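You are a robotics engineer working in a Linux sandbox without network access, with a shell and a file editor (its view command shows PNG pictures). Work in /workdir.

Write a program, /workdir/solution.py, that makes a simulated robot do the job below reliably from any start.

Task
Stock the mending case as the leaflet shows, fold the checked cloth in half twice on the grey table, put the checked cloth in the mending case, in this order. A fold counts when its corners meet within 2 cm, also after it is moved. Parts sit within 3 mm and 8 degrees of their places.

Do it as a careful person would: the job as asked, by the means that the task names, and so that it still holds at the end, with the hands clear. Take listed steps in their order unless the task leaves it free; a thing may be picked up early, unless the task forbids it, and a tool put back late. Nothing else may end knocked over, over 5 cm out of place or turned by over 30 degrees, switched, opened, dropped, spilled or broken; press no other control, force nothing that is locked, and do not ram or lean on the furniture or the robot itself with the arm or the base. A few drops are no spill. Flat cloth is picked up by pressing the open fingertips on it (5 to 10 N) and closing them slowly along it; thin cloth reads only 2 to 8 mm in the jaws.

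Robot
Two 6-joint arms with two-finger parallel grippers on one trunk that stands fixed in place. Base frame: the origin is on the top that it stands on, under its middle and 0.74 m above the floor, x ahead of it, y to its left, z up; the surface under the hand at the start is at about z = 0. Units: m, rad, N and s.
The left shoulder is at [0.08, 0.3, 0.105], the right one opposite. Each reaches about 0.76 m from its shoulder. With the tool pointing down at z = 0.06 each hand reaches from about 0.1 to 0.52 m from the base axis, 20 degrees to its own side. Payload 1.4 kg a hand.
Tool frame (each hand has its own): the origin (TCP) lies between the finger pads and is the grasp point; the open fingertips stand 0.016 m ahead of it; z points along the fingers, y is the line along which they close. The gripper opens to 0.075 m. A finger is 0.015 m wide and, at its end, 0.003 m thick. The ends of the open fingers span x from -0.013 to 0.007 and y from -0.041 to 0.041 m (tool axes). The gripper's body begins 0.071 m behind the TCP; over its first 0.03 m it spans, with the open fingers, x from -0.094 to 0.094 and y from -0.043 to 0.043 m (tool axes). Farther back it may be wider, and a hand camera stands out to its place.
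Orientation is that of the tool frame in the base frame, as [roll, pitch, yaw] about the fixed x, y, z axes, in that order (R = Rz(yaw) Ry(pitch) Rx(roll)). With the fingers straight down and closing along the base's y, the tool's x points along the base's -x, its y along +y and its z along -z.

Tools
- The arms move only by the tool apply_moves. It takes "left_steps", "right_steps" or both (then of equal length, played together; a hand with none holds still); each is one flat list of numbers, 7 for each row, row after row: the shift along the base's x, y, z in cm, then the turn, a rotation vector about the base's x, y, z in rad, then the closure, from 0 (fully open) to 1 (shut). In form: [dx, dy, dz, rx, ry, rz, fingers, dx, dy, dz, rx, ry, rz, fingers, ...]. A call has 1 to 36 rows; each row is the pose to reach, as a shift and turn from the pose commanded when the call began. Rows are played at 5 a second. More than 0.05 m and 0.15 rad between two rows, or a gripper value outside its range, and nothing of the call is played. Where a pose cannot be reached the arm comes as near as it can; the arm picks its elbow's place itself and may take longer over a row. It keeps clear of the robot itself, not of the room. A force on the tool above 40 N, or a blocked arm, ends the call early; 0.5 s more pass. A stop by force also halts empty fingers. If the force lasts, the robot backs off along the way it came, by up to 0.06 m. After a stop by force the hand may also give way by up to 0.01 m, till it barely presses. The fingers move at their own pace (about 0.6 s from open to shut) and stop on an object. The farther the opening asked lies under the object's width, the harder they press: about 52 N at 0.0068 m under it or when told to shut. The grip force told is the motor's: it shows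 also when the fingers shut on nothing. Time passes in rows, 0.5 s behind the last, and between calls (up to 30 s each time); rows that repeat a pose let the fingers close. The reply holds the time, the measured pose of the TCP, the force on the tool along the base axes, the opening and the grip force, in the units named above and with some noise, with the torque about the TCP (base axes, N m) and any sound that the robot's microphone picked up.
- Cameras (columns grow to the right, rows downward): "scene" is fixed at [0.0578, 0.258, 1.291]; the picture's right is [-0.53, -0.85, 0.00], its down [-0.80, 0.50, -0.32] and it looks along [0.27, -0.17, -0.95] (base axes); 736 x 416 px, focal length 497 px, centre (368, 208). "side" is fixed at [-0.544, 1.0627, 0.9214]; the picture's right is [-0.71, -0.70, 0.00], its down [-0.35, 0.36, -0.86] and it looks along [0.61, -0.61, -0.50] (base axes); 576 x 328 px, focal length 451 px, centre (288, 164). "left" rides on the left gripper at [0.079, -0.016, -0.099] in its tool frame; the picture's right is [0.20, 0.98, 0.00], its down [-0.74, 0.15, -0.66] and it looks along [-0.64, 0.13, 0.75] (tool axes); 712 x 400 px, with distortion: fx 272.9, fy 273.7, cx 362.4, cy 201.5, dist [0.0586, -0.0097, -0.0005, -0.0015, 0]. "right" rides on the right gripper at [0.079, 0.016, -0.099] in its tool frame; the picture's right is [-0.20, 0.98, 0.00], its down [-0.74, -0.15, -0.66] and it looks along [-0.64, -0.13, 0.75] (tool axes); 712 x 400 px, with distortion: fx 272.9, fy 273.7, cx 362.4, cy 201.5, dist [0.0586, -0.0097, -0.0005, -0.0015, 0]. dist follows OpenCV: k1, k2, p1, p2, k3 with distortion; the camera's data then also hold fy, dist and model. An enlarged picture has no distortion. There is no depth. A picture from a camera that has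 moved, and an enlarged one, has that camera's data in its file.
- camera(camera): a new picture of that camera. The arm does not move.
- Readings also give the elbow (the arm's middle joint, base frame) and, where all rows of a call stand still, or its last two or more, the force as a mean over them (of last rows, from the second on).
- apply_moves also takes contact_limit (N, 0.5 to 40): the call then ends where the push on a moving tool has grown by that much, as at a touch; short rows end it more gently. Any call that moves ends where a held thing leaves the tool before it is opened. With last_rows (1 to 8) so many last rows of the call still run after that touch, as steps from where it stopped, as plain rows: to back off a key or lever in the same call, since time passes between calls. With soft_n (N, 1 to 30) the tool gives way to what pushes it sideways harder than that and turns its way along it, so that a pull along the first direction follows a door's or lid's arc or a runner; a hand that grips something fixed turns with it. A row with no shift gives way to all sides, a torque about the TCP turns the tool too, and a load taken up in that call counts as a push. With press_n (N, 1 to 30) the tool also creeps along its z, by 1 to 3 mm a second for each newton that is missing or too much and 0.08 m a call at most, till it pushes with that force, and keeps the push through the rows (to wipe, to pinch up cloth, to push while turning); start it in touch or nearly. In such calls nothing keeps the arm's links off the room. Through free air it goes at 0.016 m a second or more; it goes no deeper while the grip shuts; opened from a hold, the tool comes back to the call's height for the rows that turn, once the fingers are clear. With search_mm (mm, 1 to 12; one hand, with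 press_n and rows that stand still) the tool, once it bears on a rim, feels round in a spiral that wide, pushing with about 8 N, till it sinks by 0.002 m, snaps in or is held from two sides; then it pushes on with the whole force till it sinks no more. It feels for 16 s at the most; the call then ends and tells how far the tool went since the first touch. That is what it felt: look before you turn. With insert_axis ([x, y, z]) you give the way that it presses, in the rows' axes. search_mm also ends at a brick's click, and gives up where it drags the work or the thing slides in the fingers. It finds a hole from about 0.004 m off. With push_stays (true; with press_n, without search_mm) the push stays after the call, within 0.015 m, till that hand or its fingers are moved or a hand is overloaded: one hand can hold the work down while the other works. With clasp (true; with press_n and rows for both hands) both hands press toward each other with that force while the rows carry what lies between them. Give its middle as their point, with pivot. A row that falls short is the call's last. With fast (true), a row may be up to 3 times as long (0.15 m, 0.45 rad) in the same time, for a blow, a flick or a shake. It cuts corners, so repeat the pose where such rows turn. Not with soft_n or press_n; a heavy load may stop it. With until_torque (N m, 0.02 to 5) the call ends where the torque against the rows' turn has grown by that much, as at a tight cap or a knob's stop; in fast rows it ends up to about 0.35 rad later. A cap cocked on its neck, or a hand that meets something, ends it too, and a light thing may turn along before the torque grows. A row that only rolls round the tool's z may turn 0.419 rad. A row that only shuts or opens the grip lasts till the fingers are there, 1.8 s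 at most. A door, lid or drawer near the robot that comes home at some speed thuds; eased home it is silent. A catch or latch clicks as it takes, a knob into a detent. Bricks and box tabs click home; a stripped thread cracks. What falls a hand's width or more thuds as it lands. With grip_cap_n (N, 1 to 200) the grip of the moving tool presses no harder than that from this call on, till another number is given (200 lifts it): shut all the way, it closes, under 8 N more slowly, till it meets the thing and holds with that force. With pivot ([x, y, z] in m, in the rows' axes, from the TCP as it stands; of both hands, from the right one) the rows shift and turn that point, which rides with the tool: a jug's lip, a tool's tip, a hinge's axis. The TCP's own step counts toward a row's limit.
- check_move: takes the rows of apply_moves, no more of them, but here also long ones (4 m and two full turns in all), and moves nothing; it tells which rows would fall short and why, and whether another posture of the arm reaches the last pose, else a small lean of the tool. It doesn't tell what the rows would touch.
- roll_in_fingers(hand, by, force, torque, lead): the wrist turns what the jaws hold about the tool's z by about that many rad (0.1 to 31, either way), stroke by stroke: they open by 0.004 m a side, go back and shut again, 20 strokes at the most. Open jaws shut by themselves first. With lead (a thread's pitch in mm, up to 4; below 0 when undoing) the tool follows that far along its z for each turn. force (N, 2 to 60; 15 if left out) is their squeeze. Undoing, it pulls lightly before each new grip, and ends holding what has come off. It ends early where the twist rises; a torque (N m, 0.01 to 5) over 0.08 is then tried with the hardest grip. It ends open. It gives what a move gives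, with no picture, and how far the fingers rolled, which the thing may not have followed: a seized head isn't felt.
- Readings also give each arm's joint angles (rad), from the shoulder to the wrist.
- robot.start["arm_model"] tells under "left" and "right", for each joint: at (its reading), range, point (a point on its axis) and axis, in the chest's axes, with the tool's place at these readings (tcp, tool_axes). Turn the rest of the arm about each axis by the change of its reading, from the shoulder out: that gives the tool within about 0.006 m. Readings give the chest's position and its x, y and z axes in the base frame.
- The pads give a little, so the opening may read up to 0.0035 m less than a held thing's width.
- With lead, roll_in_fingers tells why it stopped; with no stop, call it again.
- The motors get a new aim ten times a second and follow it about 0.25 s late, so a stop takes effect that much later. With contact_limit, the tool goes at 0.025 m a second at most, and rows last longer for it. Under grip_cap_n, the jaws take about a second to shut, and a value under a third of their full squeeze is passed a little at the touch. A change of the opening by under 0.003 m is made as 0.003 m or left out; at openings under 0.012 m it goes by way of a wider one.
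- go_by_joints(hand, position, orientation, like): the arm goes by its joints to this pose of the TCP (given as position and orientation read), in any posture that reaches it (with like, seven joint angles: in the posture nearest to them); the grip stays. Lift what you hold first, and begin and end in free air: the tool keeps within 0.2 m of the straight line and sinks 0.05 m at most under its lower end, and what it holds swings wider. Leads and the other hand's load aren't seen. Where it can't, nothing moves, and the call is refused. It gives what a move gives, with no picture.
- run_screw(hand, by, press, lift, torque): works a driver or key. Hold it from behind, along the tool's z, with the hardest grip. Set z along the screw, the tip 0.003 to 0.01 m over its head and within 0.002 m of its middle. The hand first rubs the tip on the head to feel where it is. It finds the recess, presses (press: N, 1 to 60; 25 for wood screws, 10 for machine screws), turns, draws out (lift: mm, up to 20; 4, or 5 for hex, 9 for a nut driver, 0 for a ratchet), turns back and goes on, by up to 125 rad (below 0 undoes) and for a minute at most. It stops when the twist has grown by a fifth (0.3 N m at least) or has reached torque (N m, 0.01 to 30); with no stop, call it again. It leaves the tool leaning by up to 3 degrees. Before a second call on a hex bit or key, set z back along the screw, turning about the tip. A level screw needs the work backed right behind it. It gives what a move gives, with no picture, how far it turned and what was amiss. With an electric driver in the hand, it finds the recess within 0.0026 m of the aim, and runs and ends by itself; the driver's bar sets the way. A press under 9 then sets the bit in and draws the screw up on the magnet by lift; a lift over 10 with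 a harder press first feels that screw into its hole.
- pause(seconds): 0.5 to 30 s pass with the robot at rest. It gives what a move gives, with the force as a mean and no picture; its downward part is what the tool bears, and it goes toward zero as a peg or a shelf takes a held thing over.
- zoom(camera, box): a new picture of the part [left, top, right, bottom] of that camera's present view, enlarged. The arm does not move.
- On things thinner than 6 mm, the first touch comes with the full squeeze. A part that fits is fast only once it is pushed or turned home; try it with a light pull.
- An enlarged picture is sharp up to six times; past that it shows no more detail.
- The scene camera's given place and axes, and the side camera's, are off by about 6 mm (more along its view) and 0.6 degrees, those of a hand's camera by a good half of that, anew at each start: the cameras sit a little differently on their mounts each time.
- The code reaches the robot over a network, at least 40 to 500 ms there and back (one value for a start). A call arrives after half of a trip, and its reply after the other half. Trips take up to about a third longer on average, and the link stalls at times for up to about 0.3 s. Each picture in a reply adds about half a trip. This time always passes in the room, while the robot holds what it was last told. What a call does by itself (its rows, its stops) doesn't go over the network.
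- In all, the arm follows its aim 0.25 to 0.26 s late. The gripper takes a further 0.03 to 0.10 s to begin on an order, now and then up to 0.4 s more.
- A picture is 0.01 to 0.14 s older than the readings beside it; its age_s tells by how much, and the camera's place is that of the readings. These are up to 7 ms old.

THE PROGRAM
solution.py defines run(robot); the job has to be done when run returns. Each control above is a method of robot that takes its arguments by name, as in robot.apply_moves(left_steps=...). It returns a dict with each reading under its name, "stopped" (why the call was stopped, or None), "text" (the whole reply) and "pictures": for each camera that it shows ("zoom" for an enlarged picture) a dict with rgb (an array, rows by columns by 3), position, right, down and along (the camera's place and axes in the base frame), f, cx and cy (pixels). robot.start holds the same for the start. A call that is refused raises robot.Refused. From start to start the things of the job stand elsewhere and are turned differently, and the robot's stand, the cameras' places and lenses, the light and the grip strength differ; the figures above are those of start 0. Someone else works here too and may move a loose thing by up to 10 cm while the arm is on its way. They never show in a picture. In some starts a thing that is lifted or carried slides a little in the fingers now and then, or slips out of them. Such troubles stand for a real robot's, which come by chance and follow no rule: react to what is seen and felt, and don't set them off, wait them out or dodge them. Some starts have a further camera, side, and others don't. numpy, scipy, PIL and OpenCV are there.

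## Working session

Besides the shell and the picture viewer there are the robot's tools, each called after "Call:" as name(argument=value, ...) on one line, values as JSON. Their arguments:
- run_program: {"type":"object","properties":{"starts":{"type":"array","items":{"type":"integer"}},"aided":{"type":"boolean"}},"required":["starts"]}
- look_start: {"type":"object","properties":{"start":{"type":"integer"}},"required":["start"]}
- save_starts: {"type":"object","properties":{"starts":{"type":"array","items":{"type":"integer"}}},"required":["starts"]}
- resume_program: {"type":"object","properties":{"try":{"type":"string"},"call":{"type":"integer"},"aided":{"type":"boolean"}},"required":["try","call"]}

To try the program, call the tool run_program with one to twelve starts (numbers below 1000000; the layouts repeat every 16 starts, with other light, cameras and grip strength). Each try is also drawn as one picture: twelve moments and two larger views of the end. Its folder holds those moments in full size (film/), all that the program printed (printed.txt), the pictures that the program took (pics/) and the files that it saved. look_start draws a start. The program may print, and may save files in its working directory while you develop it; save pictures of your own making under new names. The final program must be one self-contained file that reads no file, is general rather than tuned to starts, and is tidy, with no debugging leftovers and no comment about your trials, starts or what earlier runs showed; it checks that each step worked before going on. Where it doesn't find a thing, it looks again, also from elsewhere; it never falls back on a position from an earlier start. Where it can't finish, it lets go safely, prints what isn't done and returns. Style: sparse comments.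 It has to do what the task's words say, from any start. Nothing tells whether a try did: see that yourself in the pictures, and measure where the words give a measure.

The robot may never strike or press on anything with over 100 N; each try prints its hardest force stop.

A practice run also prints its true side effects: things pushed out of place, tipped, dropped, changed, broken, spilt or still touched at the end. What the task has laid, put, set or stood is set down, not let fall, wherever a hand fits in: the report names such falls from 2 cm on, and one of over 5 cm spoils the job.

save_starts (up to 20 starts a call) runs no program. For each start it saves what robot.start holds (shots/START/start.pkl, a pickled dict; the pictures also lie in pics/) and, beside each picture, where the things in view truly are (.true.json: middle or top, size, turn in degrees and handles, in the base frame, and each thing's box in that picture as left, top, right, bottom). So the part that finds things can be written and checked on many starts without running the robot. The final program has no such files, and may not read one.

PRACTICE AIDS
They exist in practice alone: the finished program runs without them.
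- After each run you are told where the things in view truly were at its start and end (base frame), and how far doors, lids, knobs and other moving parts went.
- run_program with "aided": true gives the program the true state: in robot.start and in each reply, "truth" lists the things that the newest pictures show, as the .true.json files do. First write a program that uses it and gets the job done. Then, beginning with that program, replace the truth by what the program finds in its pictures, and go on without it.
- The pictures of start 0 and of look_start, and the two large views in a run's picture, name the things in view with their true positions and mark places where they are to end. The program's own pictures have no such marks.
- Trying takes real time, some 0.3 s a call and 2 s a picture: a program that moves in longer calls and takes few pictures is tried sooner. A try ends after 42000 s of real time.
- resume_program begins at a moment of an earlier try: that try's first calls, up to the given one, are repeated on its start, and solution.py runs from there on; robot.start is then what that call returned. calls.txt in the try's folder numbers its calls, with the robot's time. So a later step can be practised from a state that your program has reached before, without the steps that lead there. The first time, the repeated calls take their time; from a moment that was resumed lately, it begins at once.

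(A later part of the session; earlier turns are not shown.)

View /workdir/v/a.png

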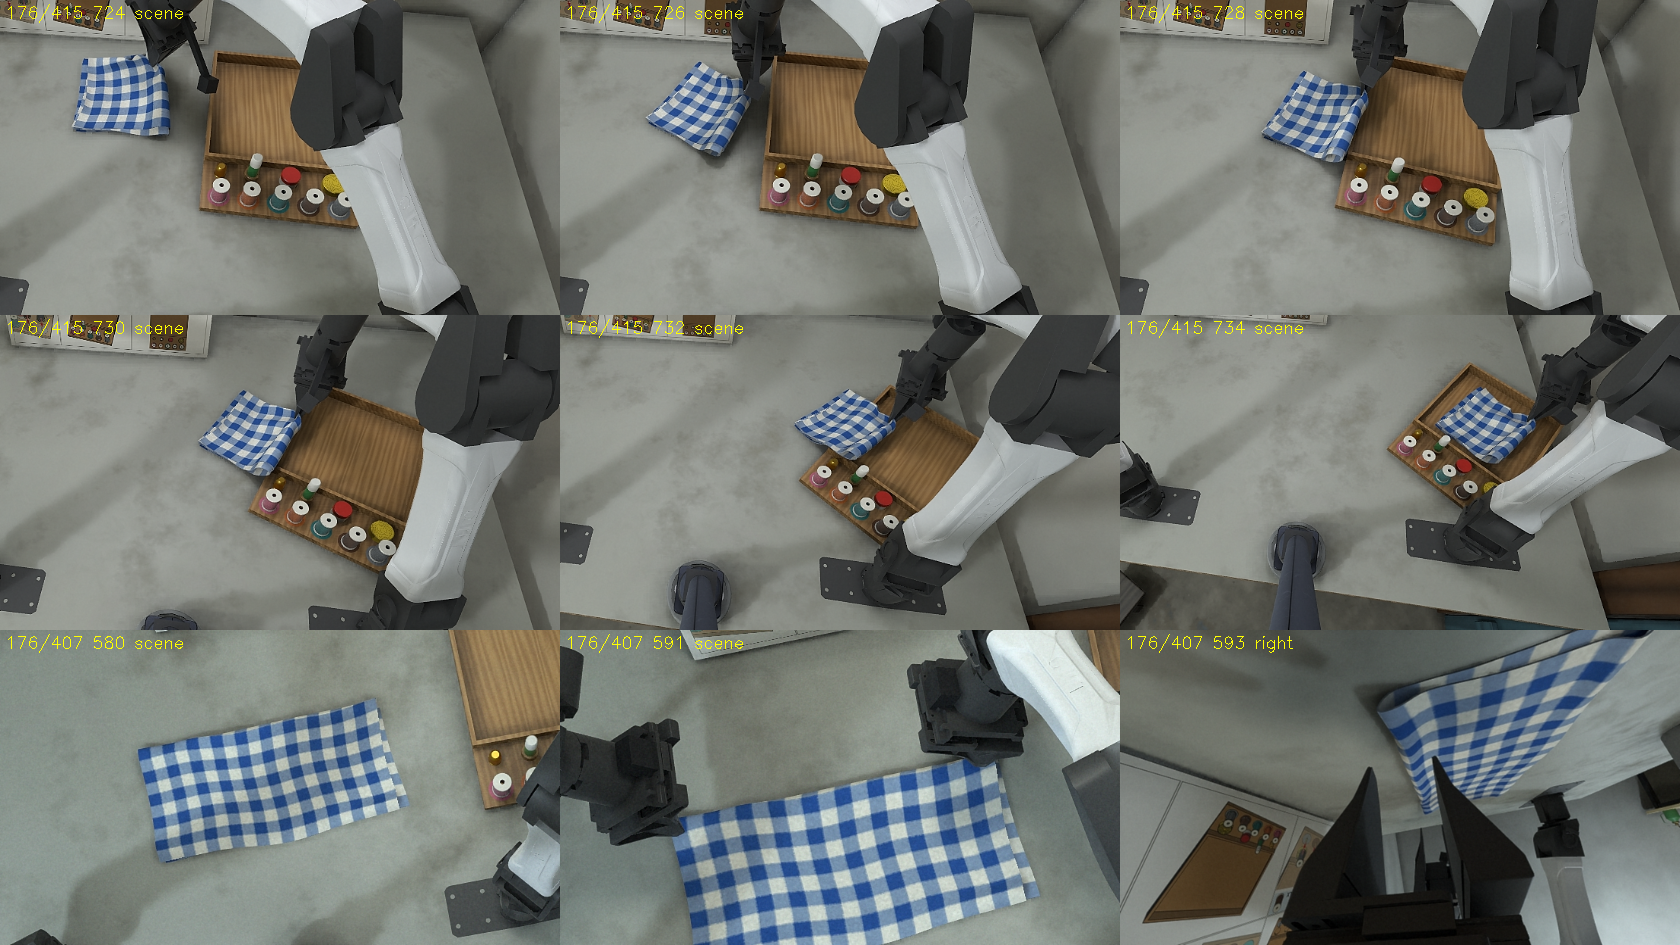

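```bash
cd /workdir && ./lg 176_start407 | sed -n '/STATE ready1/,/STATE ready2/p' | grep -v " now " | cut -c1-190 | tail -22; grep -h "NOTE case moved" runs/17[1456]*/log.txt | awk '$6>1.5{print $6}' | tr '\n' ' '; grep -h "peak depth" runs/176*/log.txt | awk '{print $6}' | tr '\n' ' '
```

```text
466 725s STATE ready1
478 747s corner l pinch 3:2,-6,1
479 747s corner r pinch 2:-2,2,1
488 766s GAP 2.1 2.2
497 784s corner l aim_at_other_end 0:2,-5,1
498 784s corner r aim_at_other_end 1:-3,0,2
498 784s held l3:8,2,13 r2:14,1,13 gaps 2.0 2.1
502 788s corner l aim_at_other_end 0:3,-5,1
503 788s corner r aim_at_other_end 1:-3,0,2
503 788s held l0:26,35,45 l3:9,2,13 r1:12,-44,50 r2:15,1,14 gaps 2.0 2.1
525 827s cloth sheet [370. 60.] -0.01 [171. 348.] 0.92 | 03:1,-14 z1,2 12:-5,-7 z1,2 | max 14 0.015 0.53
525 827s STATE fold1
536 852s move l 6 [406.6 18.7 30.7] F [0.2, 1.1, 0.3] gap 0.0 38.9 right hand out of reach, approached as far as the arm can: row 2 (row 2: the arm would meet the other arm; short by 0.005 m
536 852s move r 6 [168.2 10.6 25.4] F [-0.4, -2.9, -0.9] gap 0.0 38.4 right hand out of reach, approached as far as the arm can: row 2 (row 2: the arm would meet the other arm; short by 0.00
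536 852s TROUBLE the right arm fell short [('persist', 2516), ('fold_twice', 2406), ('fold', 2393), ('arrange', 2385), ('slide', 2375), ('carry', 1345), ('play', 1336)]
552 883s cloth sheet [290. -11.] 0.06 [346. 175.] 0.91 | 03:-14,-2 z1,2 12:-7,4 z1,2 | max 14 0.015 0.53
562 908s slide [0.285 -0.0131 0. ] -1.6346 right [0.16 -0.07 0.19 0.2 ] expect sheet [290. 92.] -1.11 [346. 175.] 0.91
565 914s cloth sheet [286. 94.] -1.12 [350. 178.] 0.90 | 03:-7,12 z1,2 12:-1,7 z1,2 | max 13 0.015 0.54
575 935s slide [0.285 -0.0131 0. ] -0.4466 left right [0.23 0.2 0.28 0.11] [0.34 -0.01 0.29 -0.13] expect sheet [287. -6.] -1.54 [350. 178.] 0.90
580 944s cloth sheet [285. -2.] -1.54 [351. 175.] 0.91 | 03:-2,15 z1,2 12:2,7 z1,2 | max 15 0.015 0.53
580 944s splays 0.6 0.55
580 944s STATE ready2
122.7 8.5 7.8 112.5 1.5902 1.7323 1.7738 1.8237 96.8 87.3 5.3 5.1 5.1 5.1 5.0 4.7 103.4 128.6 2.6051 2.3254 3.0002 2.7327 62.8 2.3275 2.4506 2.9891 2.2717 4.0 4.0 90.0 7.0 6.5 1.5573 1.7598 1.5631 5.4 6.6 3.9 3.8 2.0219 2.1598 1.5592 1.9718 2.1865 2.6895 4.2 3.4 2.6864 2.9882 7.8 1.7953 73.8 145.1 146.3 4.9 6.6 1.6904 1.6814 1.9347 1.7163 2.3432 1.6414 2.6853 2.1748 3.1314 2.6581 2.2495 2.0191 10.2 2.5048 3.1397 2.4604 2.7111 2.0544 3.5 1.728 3.2 3.7 3.1407 53.0 35.0 54.0 48.0 48.0 53.0 47.0 58.0 54.0 73.0 58.0 11:- whole sequence ran; corners 23-42 mm. Mesh ~15 mm; hinge plasticity (elastic range ~40 deg): pinched hem stays upright (corner z 16, 15 mm ahead of tip), stroked flat -> z 10. Sweeping at 3 mm drags both layers. Stow shifts top layers by -6/-10 mm; inner 
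```

```bash
cd /workdir && python3 t103.py "176*"; grep "peak depth" runs/176*/log.txt | sed 's/.*start\([0-9]*\).* /\1:/' | tr '\n' ' '; python3 f13.py "17[456]" v | cut -c1-170
```

```text
176_start322 depth 35 side -7 gap 3.1 max 26 29
176_start408 depth 33 side -15 gap 4.3 max 15 14
176_start415 depth 35 side -14 gap 3.8 max 12 12
176_start429 depth 33 side -4 gap 3.3 max 25 20
176_start430 depth 34 side -10 gap 3.6 max 15 15
176_start437 depth 36 side -15 gap 3.2 max 13 11
176_start443 depth 33 side -8 gap 3.6 max 16 15
176_start453 depth 39 side -18 gap 3.7 max 14 18
176_start466 depth 32 side 4 gap 3.0 max 15 13
176_start490 depth 34 side -14 gap 3.5 max 18 16
176_start494 depth 38 side -10 gap 4.4 max 15 17
322:53.0 408:35.0 415:54.0 429:48.0 430:48.0 437:53.0 443:47.0 453:58.0 466:54.0 490:73.0 494:58.0 174_start322 no fold
174_start326 no fold
174_start409 no fold
174_start411 no fold
174_start417 no fold
174_start451 no fold
174_start468 no fold
174_start482 no fold
174_start486 no fold
175_start322 no fold
175_start482 no fold
176_start407 no fold
174/15 1,6,11 -8,-3,6 -3,1,0 M13 | -1,4,13 -7,5,9 -2,2,0 M14 |
174/324 6,2,10 4,-4,10 -4,-2,0 M14 | 10,0,12 4,-4,10 -4,2,0 M17 |
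174/420 -6,-4,8 -11,-8,8 -3,-3,0 M19 | 0,-3,10 -11,-4,10 -3,0,1 M18 |
175/326 3,6,9 -1,-2,7 -4,2,0 M12 | 4,5,10 -2,5,7 -4,3,0 M12 |
175/408 8,2,12 2,4,12 -4,0,1 M15 | 6,2,13 0,6,12 -4,1,0 M16 |
175/409 -6,8,8 -6,-5,7 0,-5,0 M16 | -2,12,8 -4,1,10 0,-2,0 M16 |
175/411 2,-2,10 -1,-4,9 -4,0,0 M12 | 4,1,12 -2,1,10 -4,2,0 M14 |
175/417 0,-6,8 -16,-2,6 -3,0,0 M20 | -4,-14,6 -14,0,3 0,2,1 M18 |
175/430 8,10,10 6,8,8 -2,1,0 M16 | 19,-4,9 15,4,4 2,4,0 M22 |
175/451 2,-2,10 -11,-1,6 1,-2,0 M13 | 1,-12,8 -9,5,6 1,-1,0 M19 |
175/462 -12,0,12 -6,0,9 -4,3,0 M21 | -4,-6,16 -4,0,9 -4,4,0 M18 |
175/468 15,2,11 -8,-2,10 -3,0,0 M23 | 16,-4,12 -2,2,10 0,2,0 M21 |
175/486 0,-2,10 -4,-6,9 -4,2,0 M12 | 2,-8,10 -6,-6,8 -4,2,0 M15 |
176/322 8,-16,12 0,-16,4 -4,2,0 M25 | 10,-19,14 -2,-14,8 -4,2,0 M29 |
176/408 3,2,12 -6,3,8 -2,-2,0 M12 | 8,0,12 -4,6,10 -2,0,0 M14 |
176/415 0,2,12 -5,0,8 -3,2,0 M12 | 0,-2,12 2,0,6 0,2,0 M12 |
176/429 18,2,9 -10,4,13 -2,0,1 M28 | 10,0,14 -8,6,12 -2,0,0 M20 |
176/430 -4,-6,10 -6,-4,8 -4,3,0 M14 | -2,-4,13 0,1,9 -2,5,0 M15 |
176/437 -4,6,12 -8,-1,6 -4,2,0 M16 | -4,-3,8 -7,0,6 -3,2,0 M11 |
176/443 2,-2,12 -2,-4,10 -6,2,0 M14 | 1,1,12 -2,-3,11 -7,3,0 M15 |
176/453 -2,1,11 -12,4,6 -3,2,0 M17 | 1,5,10 -7,11,7 -1,4,1 M18 |
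176/466 4,-3,12 4,-3,10 -2,-1,0 M14 | 3,-3,12 3,-5,10 -3,1,0 M13 |
176/490 -4,15,8 -10,-2,12 -4,0,0 M18 | -2,10,9 -7,4,12 -1,4,0 M16 |
176/494 2,7,11 -8,6,8 -2,2,0 M15 | 6,6,12 0,12,8 -2,4,0 M17 |
24 mean [ 1.9  1.1 10.5] [-5.1 -1.5  8.3] [-3.1  0.3  0.2] sd [6.7 6.2 1.4] [5.4 4.8 2.2] [1.5 1.9 0.3] M 12 12 12 12 12 13 13 14 14 14 14 15 15 16 16 16 17 18 19 20 21 2
24 mean [ 3.4 -1.6 11. ] [-3.1  1.5  8.6] [-2.3  1.9  0.3] sd [6.2 7.1 2.2] [5.7 5.6 2.4] [2.1 1.6 0.4] M 11 12 12 13 14 14 14 15 15 15 16 16 16 17 17 18 18 18 18 19 20 2
soft fail 0.31, with shift (2, -1) 0.29
```

```bash
cd /workdir && wc -l src/*.py && cat src/7_cloth.py
```

```text
   203 src/1_geometry.py
   298 src/2_vision.py
   146 src/3_room.py
   294 src/4_parts.py
   520 src/5_robot.py
   408 src/6_stock.py
   652 src/7_cloth.py
    22 src/8_run.py
   108 src/dev_hooks.py
  2651 total


# -------------------------------------------------------- seeing the cloth

CLOTH, LAYER = .333, .00105


def cloth_evidence(views, points, doubt=.2, favour=1):
    """Above zero where the views show blue at the points, below zero where they show none. Near views count more."""
    points, evidence = points + 2 * LAYER * Z, np.zeros(points.shape[:-1])
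    for view in views:
        pixels, weight = view.project(points), view.eye[2] / ((points - view.eye) ** 2).sum(-1)
        evidence += weight ** favour * (lookup(view.blueness, pixels) - doubt) * view.shows(pixels)
    return evidence


class Sheet:
    """The rectangle round the cloth, and the share of it that the cloth fills."""

    def __init__(self, frame, size, filled=1.):
        self.frame, self.size, self.filled = frame, np.array(size), filled
    def __repr__(self): return f'sheet {np.round(place(self.frame)[:2] * 1000)} {heading(self.frame[:3, 0]):.2f} {np.round(self.size * 1000)} {self.filled:.2f}'  #D

    def folds(self, play=.04, filled=.78):
        """How often the cloth is folded in half; None if its outline fits no such folds."""
        halved = self.size < .75 * CLOTH
        return halved.sum() if self.filled > filled and (abs(self.size - CLOTH / (1 + halved)) < play).all() else None

    def points(self, spare=0.):
        return apply(self.frame, grid(*[np.linspace(-half, half, 12) for half in self.size / 2 + spare], [0]))

    def edges(self):
        """For each edge: a frame in its middle with x inward, and the cloth's length and width from there."""
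        return [(self.frame @ pose(0 * Z, rot(i * PI / 2 * Z)) @ pose(-self.size[i % 2] / 2 * X), *np.roll(self.size, i))
                for i in range(4)]

    def corners(self):
        return [edge @ pose(-width / 2 * Y) for edge, _, width in self.edges()]

    def facing(self, direction):
        """The same rectangle with its x axis as near to the direction as can be."""
        edge, *size = max(self.edges(), key=lambda each: each[0][:3, 0] @ direction)
        return Sheet(pose(place(self.frame), edge), size, self.filled)

    def arc(self, drift, turn):
        """Closely spaced motions that drift and turn the cloth evenly; the drift turns along with the cloth."""
        middle = place(self.frame)
        shares = np.pad(np.linspace(0, 1, int((norm(drift) + .11 * abs(turn)) / .011) + 2), 2, 'edge')
        chords = (shares * np.sinc(shares * turn / 2 / PI))[:, None] * (rot(np.outer(shares * turn / 2, Z)) @ drift)
        return pose(middle + chords, rot(np.outer(shares * turn, Z))) @ pose(-middle)

    def tows(self, drift, turn):
        """Spots by which to tow the cloth so that friction turns it as asked, each with the drift that fits it."""
        middle = place(self.frame)
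        rests, spots = (self.points(spare) - middle for spare in (-.01, -.035))
        drifts = drift + grid(span(.24, .01), span(.24, .01), [0])
        drags = unit(drifts[:, None] + turn * np.cross(Z, rests))
        force, moment = drags.mean(1), np.cross(rests, drags)[..., 2:].mean(1)
        off_line = abs(force @ np.cross(Z, spots).T - moment) / (norm(force)[:, None] + 1e-6)
        misfit = norm(drifts - drift)[:, None] + 5 * off_line + .2 * abs(unit(force) @ spots.T - .04)
        return zip(misfit.min(0), middle + spots, drifts[misfit.argmin(0)])


def find_sheet(views, room, direction):
    def patch_areas(mask):
        _, labels, stats, _ = cv2.connectedComponentsWithStats(mask)
        return mask * stats[labels, cv2.CC_STAT_AREA] * step ** 2

    step = .0015
    along_x, along_y = span(TABLE_HALF[0], step), span(TABLE_HALF[1], step)
    points = room.grounded(apply(room.table, grid(along_x, along_y, [0]))).reshape(len(along_x), -1, 3)
    blue = (cloth_evidence(views, points, favour=3) > 0).astype(np.uint8)
    blue[blue > 0] = body_distance(points[blue > 0] + .01 * Z) > .01
    blue = cv2.morphologyEx(blue, cv2.MORPH_OPEN, np.ones((3, 3)))
    blue[patch_areas(blue) < .0001] = 0
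    areas = patch_areas(cv2.morphologyEx(blue, cv2.MORPH_CLOSE, cv2.getStructuringElement(cv2.MORPH_ELLIPSE, (31, 31))))
    if areas.max() < .004:
        return None
    middle, size, degrees = cv2.minAreaRect(points[areas == areas.max(), :2].astype(np.float32))
    return Sheet(planar(np.array([*middle, np.radians(degrees)])), size, areas.max() / np.prod(size)).facing(direction)


def find_corner(views, guess, along, across, reach=.03):
    """The corner near the guess from which the cloth extends along and across; None if there is none."""
    for outside, inside, step, turns in ((reach + .02, reach + .04, .002, span(.24, .06)), (.032, .06, .0008, span(.15, .025))):
        steps = np.arange(-outside, inside, step)
        fits = []
        for turn in turns:
            axes = np.array([along, across]) @ rot(turn * Z).T
            evidence = cloth_evidence(views, guess + grid(steps, steps) @ axes, .08).reshape(len(steps), -1) * step ** 2
            sums = evidence[::-1, ::-1].cumsum(0).cumsum(1)[::-1, ::-1]
            offset = steps[[*np.unravel_index(sums.argmax(), sums.shape)]] - step / 2
            fits.append((sums.max() - evidence.clip(0).sum(), (evidence > 0).sum() * step ** 2, offset, axes))
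        _, area, offset, (along, across) = max(fits, key=lambda fit: fit[0])
        if area < .0004 or offset.min() < .006 - outside:
            return None
        guess = guess + offset @ [along, across]
    return guess


# ----------------------------------------------------------------- folding

PINCH_FORCE, PEAK_FORCE, PIN_FORCE = 9, 18, 3.5
T = {}  #D


def squeeze(rig, poses, opening, shut=.001, cap=200):
    """Shut the fingers slowly while the hands take the poses given for each opening."""
    openings = np.r_[np.linspace(opening, .012, 10)[1:], np.full(8, shut)]
    for _ in range(4):
        try:
            return rig.play({arm: ([posed(max(each, .01)) for each in openings], openings)
                             for arm, posed in poses.items()}, grip_cap_n=cap)
        except Stopped as stop:
            # Cloth that gives way between the fingers is reported as a lost hold.
            if 'left the tool' not in str(stop):
                raise
            openings = openings[openings <= max(shut, *(arm.gap for arm in poses))]


class Fold:
    """Both hands pinch up the far end of the cloth and bring it onto the other end."""

    def __init__(self, rig, sheet):
        self.rig, self.arms = rig, rig.arms
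        edge, _, width = min(sheet.edges(), key=lambda each: each[0][0, 0])
        self.onward = edge[:3, 0]
        self.corners = {arm: place(edge) - width / 2 * self.inward(arm) for arm in self.arms}
        self.insets, self.splays = dict(zip(self.arms, self.INSETS)), dict(zip(self.arms, self.SPLAYS))

    def inward(self, arm):
        return np.cross(Z, self.onward) * (1 if arm is self.rig.left else -1)

    def tool(self, arm, onward, height, tilt=0., opening=0.):
        """The pose with the rear fingertip at this place from the hand's corner; a tilt points the fingers back."""
        turn = rot(tilt * np.cross(Z, self.onward))
        matrix = turn @ hand_down(heading(self.inward(arm)), self.splays[arm])
        point = self.corners[arm] + self.insets[arm] * self.inward(arm) + onward * self.onward
        return at_tip(point + (height + .006 * abs(matrix[2, 0])) * Z + opening / 2 * turn @ self.onward, matrix)

    def go(self, *stops, arms=None, step=.012, opening=None):
        self.rig.carry({arm: [self.tool(arm, *stop) for stop in stops] for arm in arms or self.arms}, step, opening)

    def see_corners(self, arms, toward, reach=.03):
        overview = self.rig.look(np.vstack([corner + grid([-.1, .1], [-.1, .1], [0]) for corner in self.corners.values()]))
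        for arm in arms:
            corner = find_corner([arm.look(), overview], self.corners[arm], toward * self.onward, self.inward(arm), reach)
            dev_corner(arm, corner)  #D
            if corner is None:
                raise Trouble('a corner of the cloth is not where it should be')
            self.corners[arm] = corner

    def spacing(self):
        return norm(self.corners[self.rig.left] - self.corners[self.rig.right])

    def square_up(self, middle):
        spacing, self.onward = self.spacing() + self.STRETCH, -X
        self.corners = {arm: middle - spacing / 2 * self.inward(arm) for arm in self.arms}

    def within_reach(self):
        """Splay the hands as far as they need to reach their corners; returns whether that is enough."""
        for arm in self.arms:
            while not arm.reaches(np.array([self.tool(arm, -.016, height) for height in (-.01, .02)]), .08).all():
                self.splays[arm] += .04
                if self.splays[arm] > .82:
                    return False
        return True

    def take_up(self):
        arms = self.arms
        for arm in arms:
            arm.set_opening(.04)
            arm.travel(*arm.leaning([shifted(self.tool(arm, .05, .05), -.07 * (self.LAYERS - 1) * self.inward(arm))]))
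        for attempt in range(4):
            self.pinch(arms, attempt)
            dev('GAP', *[arm.gap * 1000 for arm in self.arms])  #D
            arms = self.missed()
            if not arms:
                return
        raise Trouble('the fingers did not catch the cloth')

    def missed(self):
        return [arm for arm in self.arms if arm.gap < 1.2 * LAYER]

    def pinch(self, arms, attempt):
        """Gather the edge between one fingertip on the cloth and one that sweeps in from beside it."""
        depths = dict(zip(self.arms, np.add(self.DEPTHS, .002 * attempt)))
        opening = max(depths.values()) + .008

        def tool(arm, height, gap):
            if self.LAYERS == 1:
                return self.tool(arm, depths[arm] - opening, height, -.03, gap)
            return self.tool(arm, depths[arm], height, -.0022 / max(gap, .025), -gap)

        def pressed(arm, gap):
            return arm.pressing(shifted(tool(arm, 0, gap), self.LEAD * self.onward), PINCH_FORCE, self.PUSH * self.onward)

        for arm in arms:
            arm.set_opening(opening)
        self.rig.carry({arm: [tool(arm, .04, opening)] for arm in arms})
        self.see_corners(arms, 1)
        self.within_reach()
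        for arm in arms:
            arm.settle(tool(arm, .002 + .005 * self.LAYERS, opening))
        self.rig.play({arm: ([arm.pressing(tool(arm, 0, opening), PINCH_FORCE * share) for share in (0, .3, .6, 1, 1)], None)
                       for arm in arms})
        dev_now(self.rig, 'pressed'); dev_look(arms)  #D
        self.rig.play({arm: ([pressed(arm, opening)], None) for arm in arms})
        dev_now(self.rig, 'loaded')  #D
        squeeze(self.rig, {arm: partial(pressed, arm) for arm in arms}, opening)
        dev_now(self.rig, 'shut'); dev_look(arms)  #D
        self.rig.carry({arm: [shifted(arm.tool, height * Z) for height in (0, .012)] for arm in arms}, .006)

    def settle(self, *stop):
        for arm in self.arms:
            arm.settle(self.tool(arm, *stop), .008)

    def pin_and_open(self, onward, toward, opening, arms):
        """Hold the cloth down with one finger while the other one opens, a little higher, onward or back."""
        openings = np.r_[0, 0, np.linspace(0, opening, 7)]
        forces = np.minimum(2 * np.arange(9), PIN_FORCE)
        self.rig.play({arm: ([arm.pressing(self.tool(arm, onward + min(toward, 0) * gap, 0, -.07 * toward, gap), force)
                              for gap, force in zip(openings, forces)], openings) for arm in arms})
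        self.rig.carry({arm: [shifted(arm.tool, height * Z) for height in (.006, .05)] for arm in arms}, .008)
        dev_now(self.rig, 'open')  #D

    def stroke(self, onward, toward, length):
        self.go(*[(onward - .012, .05, -.08 * toward)] * 3, opening=0)
        self.go((onward - .012, .014, -.08 * toward), (onward, .008, -.08 * toward), step=.008)
        self.pin_and_open(onward, toward, length, self.arms)

    def leave(self):
        self.rig.carry({arm: [shifted(arm.goal, .02 * Z), shifted(arm.goal, .05 * Z - .06 * self.inward(arm))] for arm in self.arms})
        [arm.look() for arm in self.arms]  #D


class FirstFold(Fold):
    """The cloth is lifted and laid down turned over, so that the crease left by the pinch ends up lying flat."""
    LAYERS, INSETS, DEPTHS, SPLAYS, STRETCH = 1, (.021, .021), (.032, .032), (.15, .15), .011
    LEAD, PUSH = 0, 0
    SHORT, SKEW, ALONG = .016, .019, .009

    def aim_at_other_end(self):
        """Take the corners of the lying end as the goal, as far as the spacing of the held ones allows."""
        (left, right), spacing = self.arms, self.spacing()
        self.see_corners(self.arms, 1, .05)
        dev_held(self.arms); dev_now(self.rig, 'aimed')  #D
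        self.corners[right] = self.corners[right] + self.SKEW * self.onward
        across = unit(self.corners[right] - self.corners[left])
        middle = (self.corners[left] + self.corners[right]) / 2 + self.ALONG * across
        self.onward = np.cross(across, Z)
        self.corners = {left: middle - spacing / 2 * across, right: middle + spacing / 2 * across}
        self.within_reach()

    def make(self, beside):
        self.take_up()
        self.go((.02, .08, .1), (.02, .16, .4))
        self.square_up(beside + [.47, .19, 0])
        self.go((.01, .27, .8), (.01, .34, 1.1), (.01, .34, 1.1))
        dev_now(self.rig, 'hanging'); self.rig.look()  #D
        self.splays = dict(zip(self.arms, self.SPLAYS))
        self.go((.035, .31, 1), (.075, .28, .8), (.2, .16, .3))
        dev_now(self.rig, 'trailing'); dev_look(self.arms)  #D
        self.corners = {arm: corner + .045 * self.onward for arm, corner in self.corners.items()}
        self.go((.115, .12, .1), (.06, .06))
        short = self.SHORT
        self.aim_at_other_end()
        arc = [(short + back, height) for back, height in ((.028, .06), (.011, .032), (.009, .03))]
        self.go(arc[0], arc[1], arc[1])
        self.aim_at_other_end()
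        self.go(arc[2], (short + .002, .012))
        self.settle(short, .007)
        dev_now(self.rig, 'down'); dev_look(self.arms)  #D
        gaps = np.array([.008, .02, .035, .05, .05])
        self.rig.play({arm: ([self.tool(arm, short - .85 * gap, .008, 0, gap) for gap in gaps], gaps) for arm in self.arms})
        dev_now(self.rig, 'wide'); dev_look(self.arms)  #D
        self.go((short - .044, .04, 0, .05), step=.008)
        dev_now(self.rig, 'open'); dev_look(self.arms)  #D
        self.go(*[(short - .007, .04)] * 2, opening=0)
        self.settle(short - .007, .022)
        self.rig.play({arm: ([arm.pressing(self.tool(arm, short - .014 + height / 3, height), force) for height, force in
                              ((.016, 0), (.012, 1), (.008, 2), (.004, 3), (.002, 4), (.002, 4), (.002, 0), (.01, 0))], None) for arm in self.arms})
< truncated lines 294-377 >
... gap in gaps], gaps) for arm in self.arms})
        dev_now(self.rig, 'wide')  #D
        self.go((onward + .022, .02, self.TILT, -.02), (onward + .035, .05, .2, -.02), step=.006)
        dev_now(self.rig, 'open'); dev_step(self)  #D
        left, right = self.arms
        self.insets = {left: .022, right: .042}
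        self.stroke(onward - .02, 1, .066)
        dev_step(self)  #D
        self.leave()
        self.see_corners([right], -1)
        right.stand_aside(self.corners[right] + grid(span(.12, .04), span(.12, .04), [0]))
        self.arms, self.corners[left], self.insets[left], self.splays[left] = [left], self.corners[right], 0, .1
        self.onward = rot(PI / 4 * Z) @ self.onward
        left.travel(self.tool(left, -.07, .05))
        self.stroke(-.058, 1, .072)


TOW_PATH = [(.11, -.015, 0), (0, 0, 0), (-.055, .018, 0), (-.102, -.008, 0), (-.106, -.055, 0), (-.086, -.095, 0)]


def astride(corner, lean, inward, height, gap):
    """The pose over a corner with the inner fingertip at this place and the outer one a little lower."""
    turn = rot(-.003 / max(gap + .003, .024) * Y)
    return corner @ at_tip([inward, 0, height] - gap / 2 * turn @ X, turn @ hand_down(-PI / 2, lean))


class Folder:
    """Folds the cloth and lays it in the case."""

    def __init__(self, rig):
        self.rig, self.room, self.failures = rig, rig.room, 0
        self.sheet = self.peak = self.depth = None
        self.beside = max(self.tray[1, 3] + .15, .55 * self.tray[1, 3] + .08) * Y

    @property
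    def tray(self):
        return self.room.case @ pose(TRAY_MIDDLE, rot(PI / 2 * Z))

    def survey(self):
        """See all of the cloth, with a hand camera too where the scene camera's sight is blocked or too slanting."""
        rig = self.rig
        unseen = area = self.sheet.points(.04) if self.sheet else self.room.free_spots(.05)
        direction, views = self.sheet.frame[:3, 0] if self.sheet else X, []
        for attempt in range(6):
            if attempt < 2:
                rig.stand_aside(area)
                views = [rig.look(area + .3 * (area - area.mean(0)))]
            else:
                views += self.look_closer(unseen)
            self.sheet = find_sheet(views, self.room, direction)
            unseen = area = self.sheet.points(.015) if self.sheet else self.room.free_spots(.05)
            if self.sheet:
                steepness = unit(place(rig.scene.frame) - area.mean(0))[2]
                slanting = attempt < 3 and self.sheet.folds() != 0 and steepness < .85
                unseen = area[cloth_evidence(views[1:] if slanting else views, area) == 0]
                if len(unseen) <= .02 * attempt * len(area):
                    dev_cloth(self.sheet)  #D
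                    return self.sheet
        raise Trouble('the cloth was not found')

    def look_closer(self, points):
        middle = points.mean(0)
        for arm in sorted(self.rig.arms, key=lambda arm: norm(middle - place(arm.root))):
            tools = np.concatenate([arm.viewpoints(point, (.24, .42), 150, .025)
                                    for point in self.rig.random.choice(points, 16)])
            tools = tools[tools[:, 2, 3] > .12]
            steepness = np.minimum(unit(place(tools @ arm.mount) - middle)[:, 2], .92)
            costs = .01 * arm.effort(tools) - arm.sees(tools, points).mean(1) - steepness
            with suppress(Trouble):
                arm.go_to_any(tools[np.argsort(costs)])
                return [arm.look(arms=[arm.other])]
        return []

    def slides(self, goal, turn):
        """Fingertip spots, drift and turn of slides toward the goal, best first. An open cloth needs both hands."""
        rig, sheet, middle = self.rig, self.sheet, place(self.sheet.frame)
        long = sheet.size > .75 * CLOTH
        across = Y if long.all() else sheet.frame[:3, long.argmax()] * np.sign(sheet.frame[1, long.argmax()])
        choices = []
        for part in (turn, .75 * turn, turn / 2, 0):
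            drift, left_over = rot(-part / 2 * Z) @ (goal - middle) / np.sinc(part / 2 / PI), .12 * abs(turn - part)
            if long.any():
                lead = .06 * unit(drift)[0] * long.all()
                choices += [(left_over + abs(ahead - lead) / 2, dict(zip(rig.arms, middle + ahead * X + np.outer([.12, -.12], across))),
                             drift, part) for ahead in span(.06 if long.all() else .03, .03)]
            if not long.all():
                choices += [(left_over + misfit + .01 * norm(spot - place(arm.root)), {arm: spot}, fitting, part)
                            for misfit, spot, fitting in sheet.tows(drift, part) for arm in rig.arms]
        return [choice[1:] for choice in sorted(choices, key=lambda choice: choice[0])]

    def plan_slides(self, goal, turn):
        """The cloth's motions and the hands' ways for the slides that there is room for."""
        def room_round(points):
            return np.minimum(self.room.distance(points), body_distance(points)).min()

        def ways_for(arm, points, turns):
            for twist in (0, .5, -.5, 1, -1):
                yaws = heading(arm.outward(points.mean(0))) + turns - turns.mean() + twist
                way = np.array(arm.leaning(at_tip(points, hand_down(yaws))))
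                if arm.clearance(shifted(way, (.01 + points[0, 2]) * Z), 0, alone=True).min() > .012:
                    yield way

        def apart(ways):
            joints = [backward(arm.root, way) for arm, way in zip(self.rig.arms, ways)]
            return min(self.rig.left.apart(*joints).min(), .04) if ways[1:] else .04

        area, offered = self.sheet.points(-.008) + .012 * Z, []
        for spots, drift, part in self.slides(goal, turn):
            if offered.count(set(spots)) == (2 if self.sheet.folds() else 5):
                continue
            motions = self.sheet.arc(drift, part)
            tracks = {arm: self.room.grounded(apply(motions, [spot])[:, 0]) for arm, spot in spots.items()}
            if any(abs(norm(flat(track - place(arm.root))) - .39).max() > .2 for arm, track in tracks.items()):
                continue
            if room_round(apply(motions, area)) < min(room_round(area) - .005, .005):
                continue
            ways = max(product(*(ways_for(arm, track, heading(motions[:, :3, 0])) for arm, track in tracks.items())),
                       key=apart, default=None)
            if ways and apart(ways) > .02:
                offered.append(set(spots))
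                yield motions, dict(zip(spots, ways))

    def slide(self, goal, turn):
        """Slide the cloth along an arc under the fingertips."""
        rig = self.rig
        for motions, ways in self.plan_slides(goal, turn):
            with suppress(Trouble):
                for arm in rig.arms:
                    if arm not in ways:
                        arm.stand_aside(apply(motions[::4], self.sheet.points(.05)).reshape(-1, 3))
                for arm, way in ways.items():
                    arm.set_opening(0)
                    arm.travel(arm.raised(way[0], .05))
                if rig.allows({arm: [*way, arm.raised(way[-1], .06)] for arm, way in ways.items()}):
                    break
        else:
            raise Trouble('there is no room to slide the cloth')
        rig.carry({arm: [shifted(way[0], .01 * Z)] for arm, way in ways.items()})
        rig.play({arm: ([arm.pressing(tool, min(2 * row, 3)) for row, tool in enumerate(way)], None)
                  for arm, way in ways.items()})
        rig.carry({arm: [shifted(way[-1], .05 * Z)] for arm, way in ways.items()})
        self.sheet.frame = motions[-4] @ self.sheet.frame
        dev('slide', goal, turn, *[arm.side for arm in ways], *[tip(w[[0, -1]])[:, :2].round(2).ravel() for w in ways.values()], 'expect', self.sheet)  #D
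        self.survey()

    def arrange(self, goal, yaw, play=.016):
        for attempt in range(7):
            turn = rotvec(pose(goal, rot(yaw * Z)) @ inverse(self.sheet.frame))[2]
            if max(.13 * abs(turn), norm(place(self.sheet.frame) - goal)) < play + .003 * attempt:
                return
            self.slide(goal, turn)
        raise Trouble('the cloth does not slide')

    def fold(self, kind):
        if kind is FirstFold:
            self.sheet = self.sheet.facing(X)
            self.arrange(self.beside + [.3, .16, 0], 0)
        else:
            self.arrange(self.beside + [.285, .125, 0], -PI / 2)
        fold = kind(self.rig, self.sheet)
        if not fold.within_reach():
            raise Trouble('the cloth is out of reach')
        dev('splays', *fold.splays.values()); save_state(self, self.rig, f'ready{kind.LAYERS}')  #D
        self.sheet = fold.make(self.beside)
        self.survey()

    def fold_twice(self):
        folds = self.survey().folds()
        while folds != 2:
            if folds is None:
                raise Trouble('the cloth does not lie flat and square')
            self.fold((FirstFold, SecondFold)[folds])
            if self.sheet.folds() != folds + 1:
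                raise Trouble('a fold did not come out right')
            save_state(self, self.rig, f'fold{folds + 1}')  #D
            folds += 1

    def pinch_peak(self, arm):
        """Take hold of the corner where both folds meet. Returns its frame, with x along the diagonal."""
        peak = min(self.sheet.corners(), key=lambda corner: norm(place(corner) - self.peak)) @ pose(0 * Z, rot(PI / 4 * Z))
        peak[:3, 3], opening = self.room.grounded(place(peak)), .053 + .004 * self.failures
        leans = np.arange(0, .9, .02)
        tools = astride(peak, leans, .045, .025, opening)
        lean = leans[(arm.reaches(tools, .08) + np.minimum(arm.clearance(tools, opening), .015)).argmax()]
        arm.set_opening(opening)
        arm.travel(*arm.leaning([astride(peak, lean, .045, .05, opening)]))
        spots = grid(np.arange(-.02, .06, .001), span(.03, .001), [.003])
        covered = spots[cloth_evidence([arm.look()], apply(peak, spots)) > 0, 0]
        if len(covered) < 100 or covered[12] < -.015:
            raise Trouble('the folded cloth is not where it was seen')
        self.depth = depth = covered[12] + opening - .021
        dev('NOTE peak depth', depth * 1000)  #D
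        arm.settle(astride(peak, lean, depth, .025, opening))
        arm.look()  #D
        arm.follow([arm.pressing(astride(peak, lean, depth, height, opening), share * PEAK_FORCE)
                    for height, share in ((.014, 0), (.008, 0), (.004, .3), (.004, .7), (.004, 1), (.004, 1))])
        squeeze(self.rig, {arm: lambda gap: arm.pressing(
            astride(peak, lean, depth + min(opening - gap, .01), .004, gap), PEAK_FORCE)}, opening, 0, 25)
        arm.look(); dev_cloth('shut')  #D
        with suppress(Stopped):
            self.rig.carry({arm: [shifted(arm.tool, height * Z) for height in (0, .035)]})
        dev('GAP', arm.gap * 1000); arm.look(); dev_cloth('lifted')  #D
        if arm.gap < .7 * LAYER:
            raise Trouble('the fingers did not catch the folded cloth')
        return peak

    def watch_case(self):
        follow_case(self.rig, [self.sheet.points(.02) + WALL_TOP * Z])

    def tow(self, peak, stop):
        """Tow the cloth by its peak to the stop, unless that lies behind. Returns the peak's new frame."""
        if unit(flat(stop - place(peak))) @ peak[:3, 0] > .5 or norm(stop - place(peak)) < .005:
            return peak
        way = []
        for spot in np.linspace(flat(place(peak)) + stop * Z, stop, int(norm(stop - place(peak)) / .011) + 2)[1:]:
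            peak = pose(spot, rot(heading(apply(peak, .15 * X) - spot) * Z))
            way.append(peak @ at_tip([self.depth - .007, 0, .043], hand_down(-PI / 2)))
        try:
            self.rig.carry({self.rig.right: way})
        finally:
            self.peak = tip(self.rig.right.tool)
        self.sheet.frame = peak @ pose(CLOTH / 8 ** .5 * X, rot(-PI / 4 * Z))
        return peak

    def draw_in(self):
        """Tow the cloth over the side wall of the case, and swing it round so that it ends square to the tray."""
        rig, arm = self.rig, self.rig.right
        rig.left.stand_aside(grid(np.linspace(.1, .55, 8), np.linspace(-.4, .2, 12), [0]))
        peak = self.pinch_peak(arm)
        for stop in TOW_PATH + TOW_PATH[-1:]:
            self.watch_case()
            peak = self.tow(peak, apply(self.tray, stop))
        laid = shifted(arm.goal, self.tray[:3, :3] @ [.002, .012, -.03])
        rig.carry({arm: [laid if arm.clearance([laid], .03)[0] > 0 else shifted(laid, .018 * Z)]})
        arm.look(); dev_cloth('laid'); dev('GAP', arm.gap * 1000, 'room', arm.clearance([laid], .03))  #D
        arm.follow([shifted(arm.goal, gap / 4 * Z) for gap in (.012, .02, .03)], [.012, .02, .03])
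        arm.withdraw()

    def overhang(self):
        self.watch_case()
        square = Sheet(inverse(self.tray) @ self.sheet.frame, [CLOTH / 2] * 2)
        dev('NOTE overhang', (abs(square.points()[:, :2]).max() - (CASE_SIDE - WALL)) * 1000)  #D
        return abs(square.points()[:, :2]).max() - (CASE_SIDE - WALL)

    def stow(self):
        if self.failures:
            self.survey()
        if self.peak is None:
            self.rig.stand_aside(self.room.case_area())
            self.watch_case()
            self.arrange(flat(apply(self.tray, [.275, .02, 0])), heading(-self.tray[:3, 0]), .025)
            self.peak = apply(self.sheet.frame, CLOTH / 4 * (X + Y))
            save_state(self, self.rig, 'slid')  #D
        if self.overhang() > .09:
            self.draw_in()
            self.survey()
        for _ in range(4):
            if self.overhang() < .004:
                return
            askew = heading((inverse(self.tray) @ self.sheet.frame)[:3, 0])
            self.slide(flat(place(self.tray)), PI / 4 - (askew + PI / 4) % (PI / 2))
        if self.overhang() > .01:
            raise Trouble('the cloth does not lie inside the case')

    def recover(self):
        """Lower what the hands hold, open them and lift them clear."""
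        for arm in self.rig.arms:
            arm.retake_aim()
        holding = [arm for arm in self.rig.arms if arm.opening < .002 and arm.gap > .7 * LAYER]
        if holding:
            with suppress(*SETBACKS):
                self.rig.carry({arm: [shifted(arm.goal, min(.02 - tip(arm.goal)[2], 0) * Z)] for arm in holding})
        for arm in self.rig.arms:
            if arm in holding or tip(arm.tool)[2] < .04:
                with suppress(*SETBACKS):
                    arm.set_opening(max(arm.gap, .03))
                    arm.withdraw()

    def persist(self, step):
        for self.failures in range(5):
            try:
                return step()
            except SETBACKS as trouble:
                dev('TROUBLE', trouble, [(x.name, x.lineno) for x in traceback.extract_tb(trouble.__traceback__)])  #D
                reason = trouble
                self.recover()
        raise reason
```

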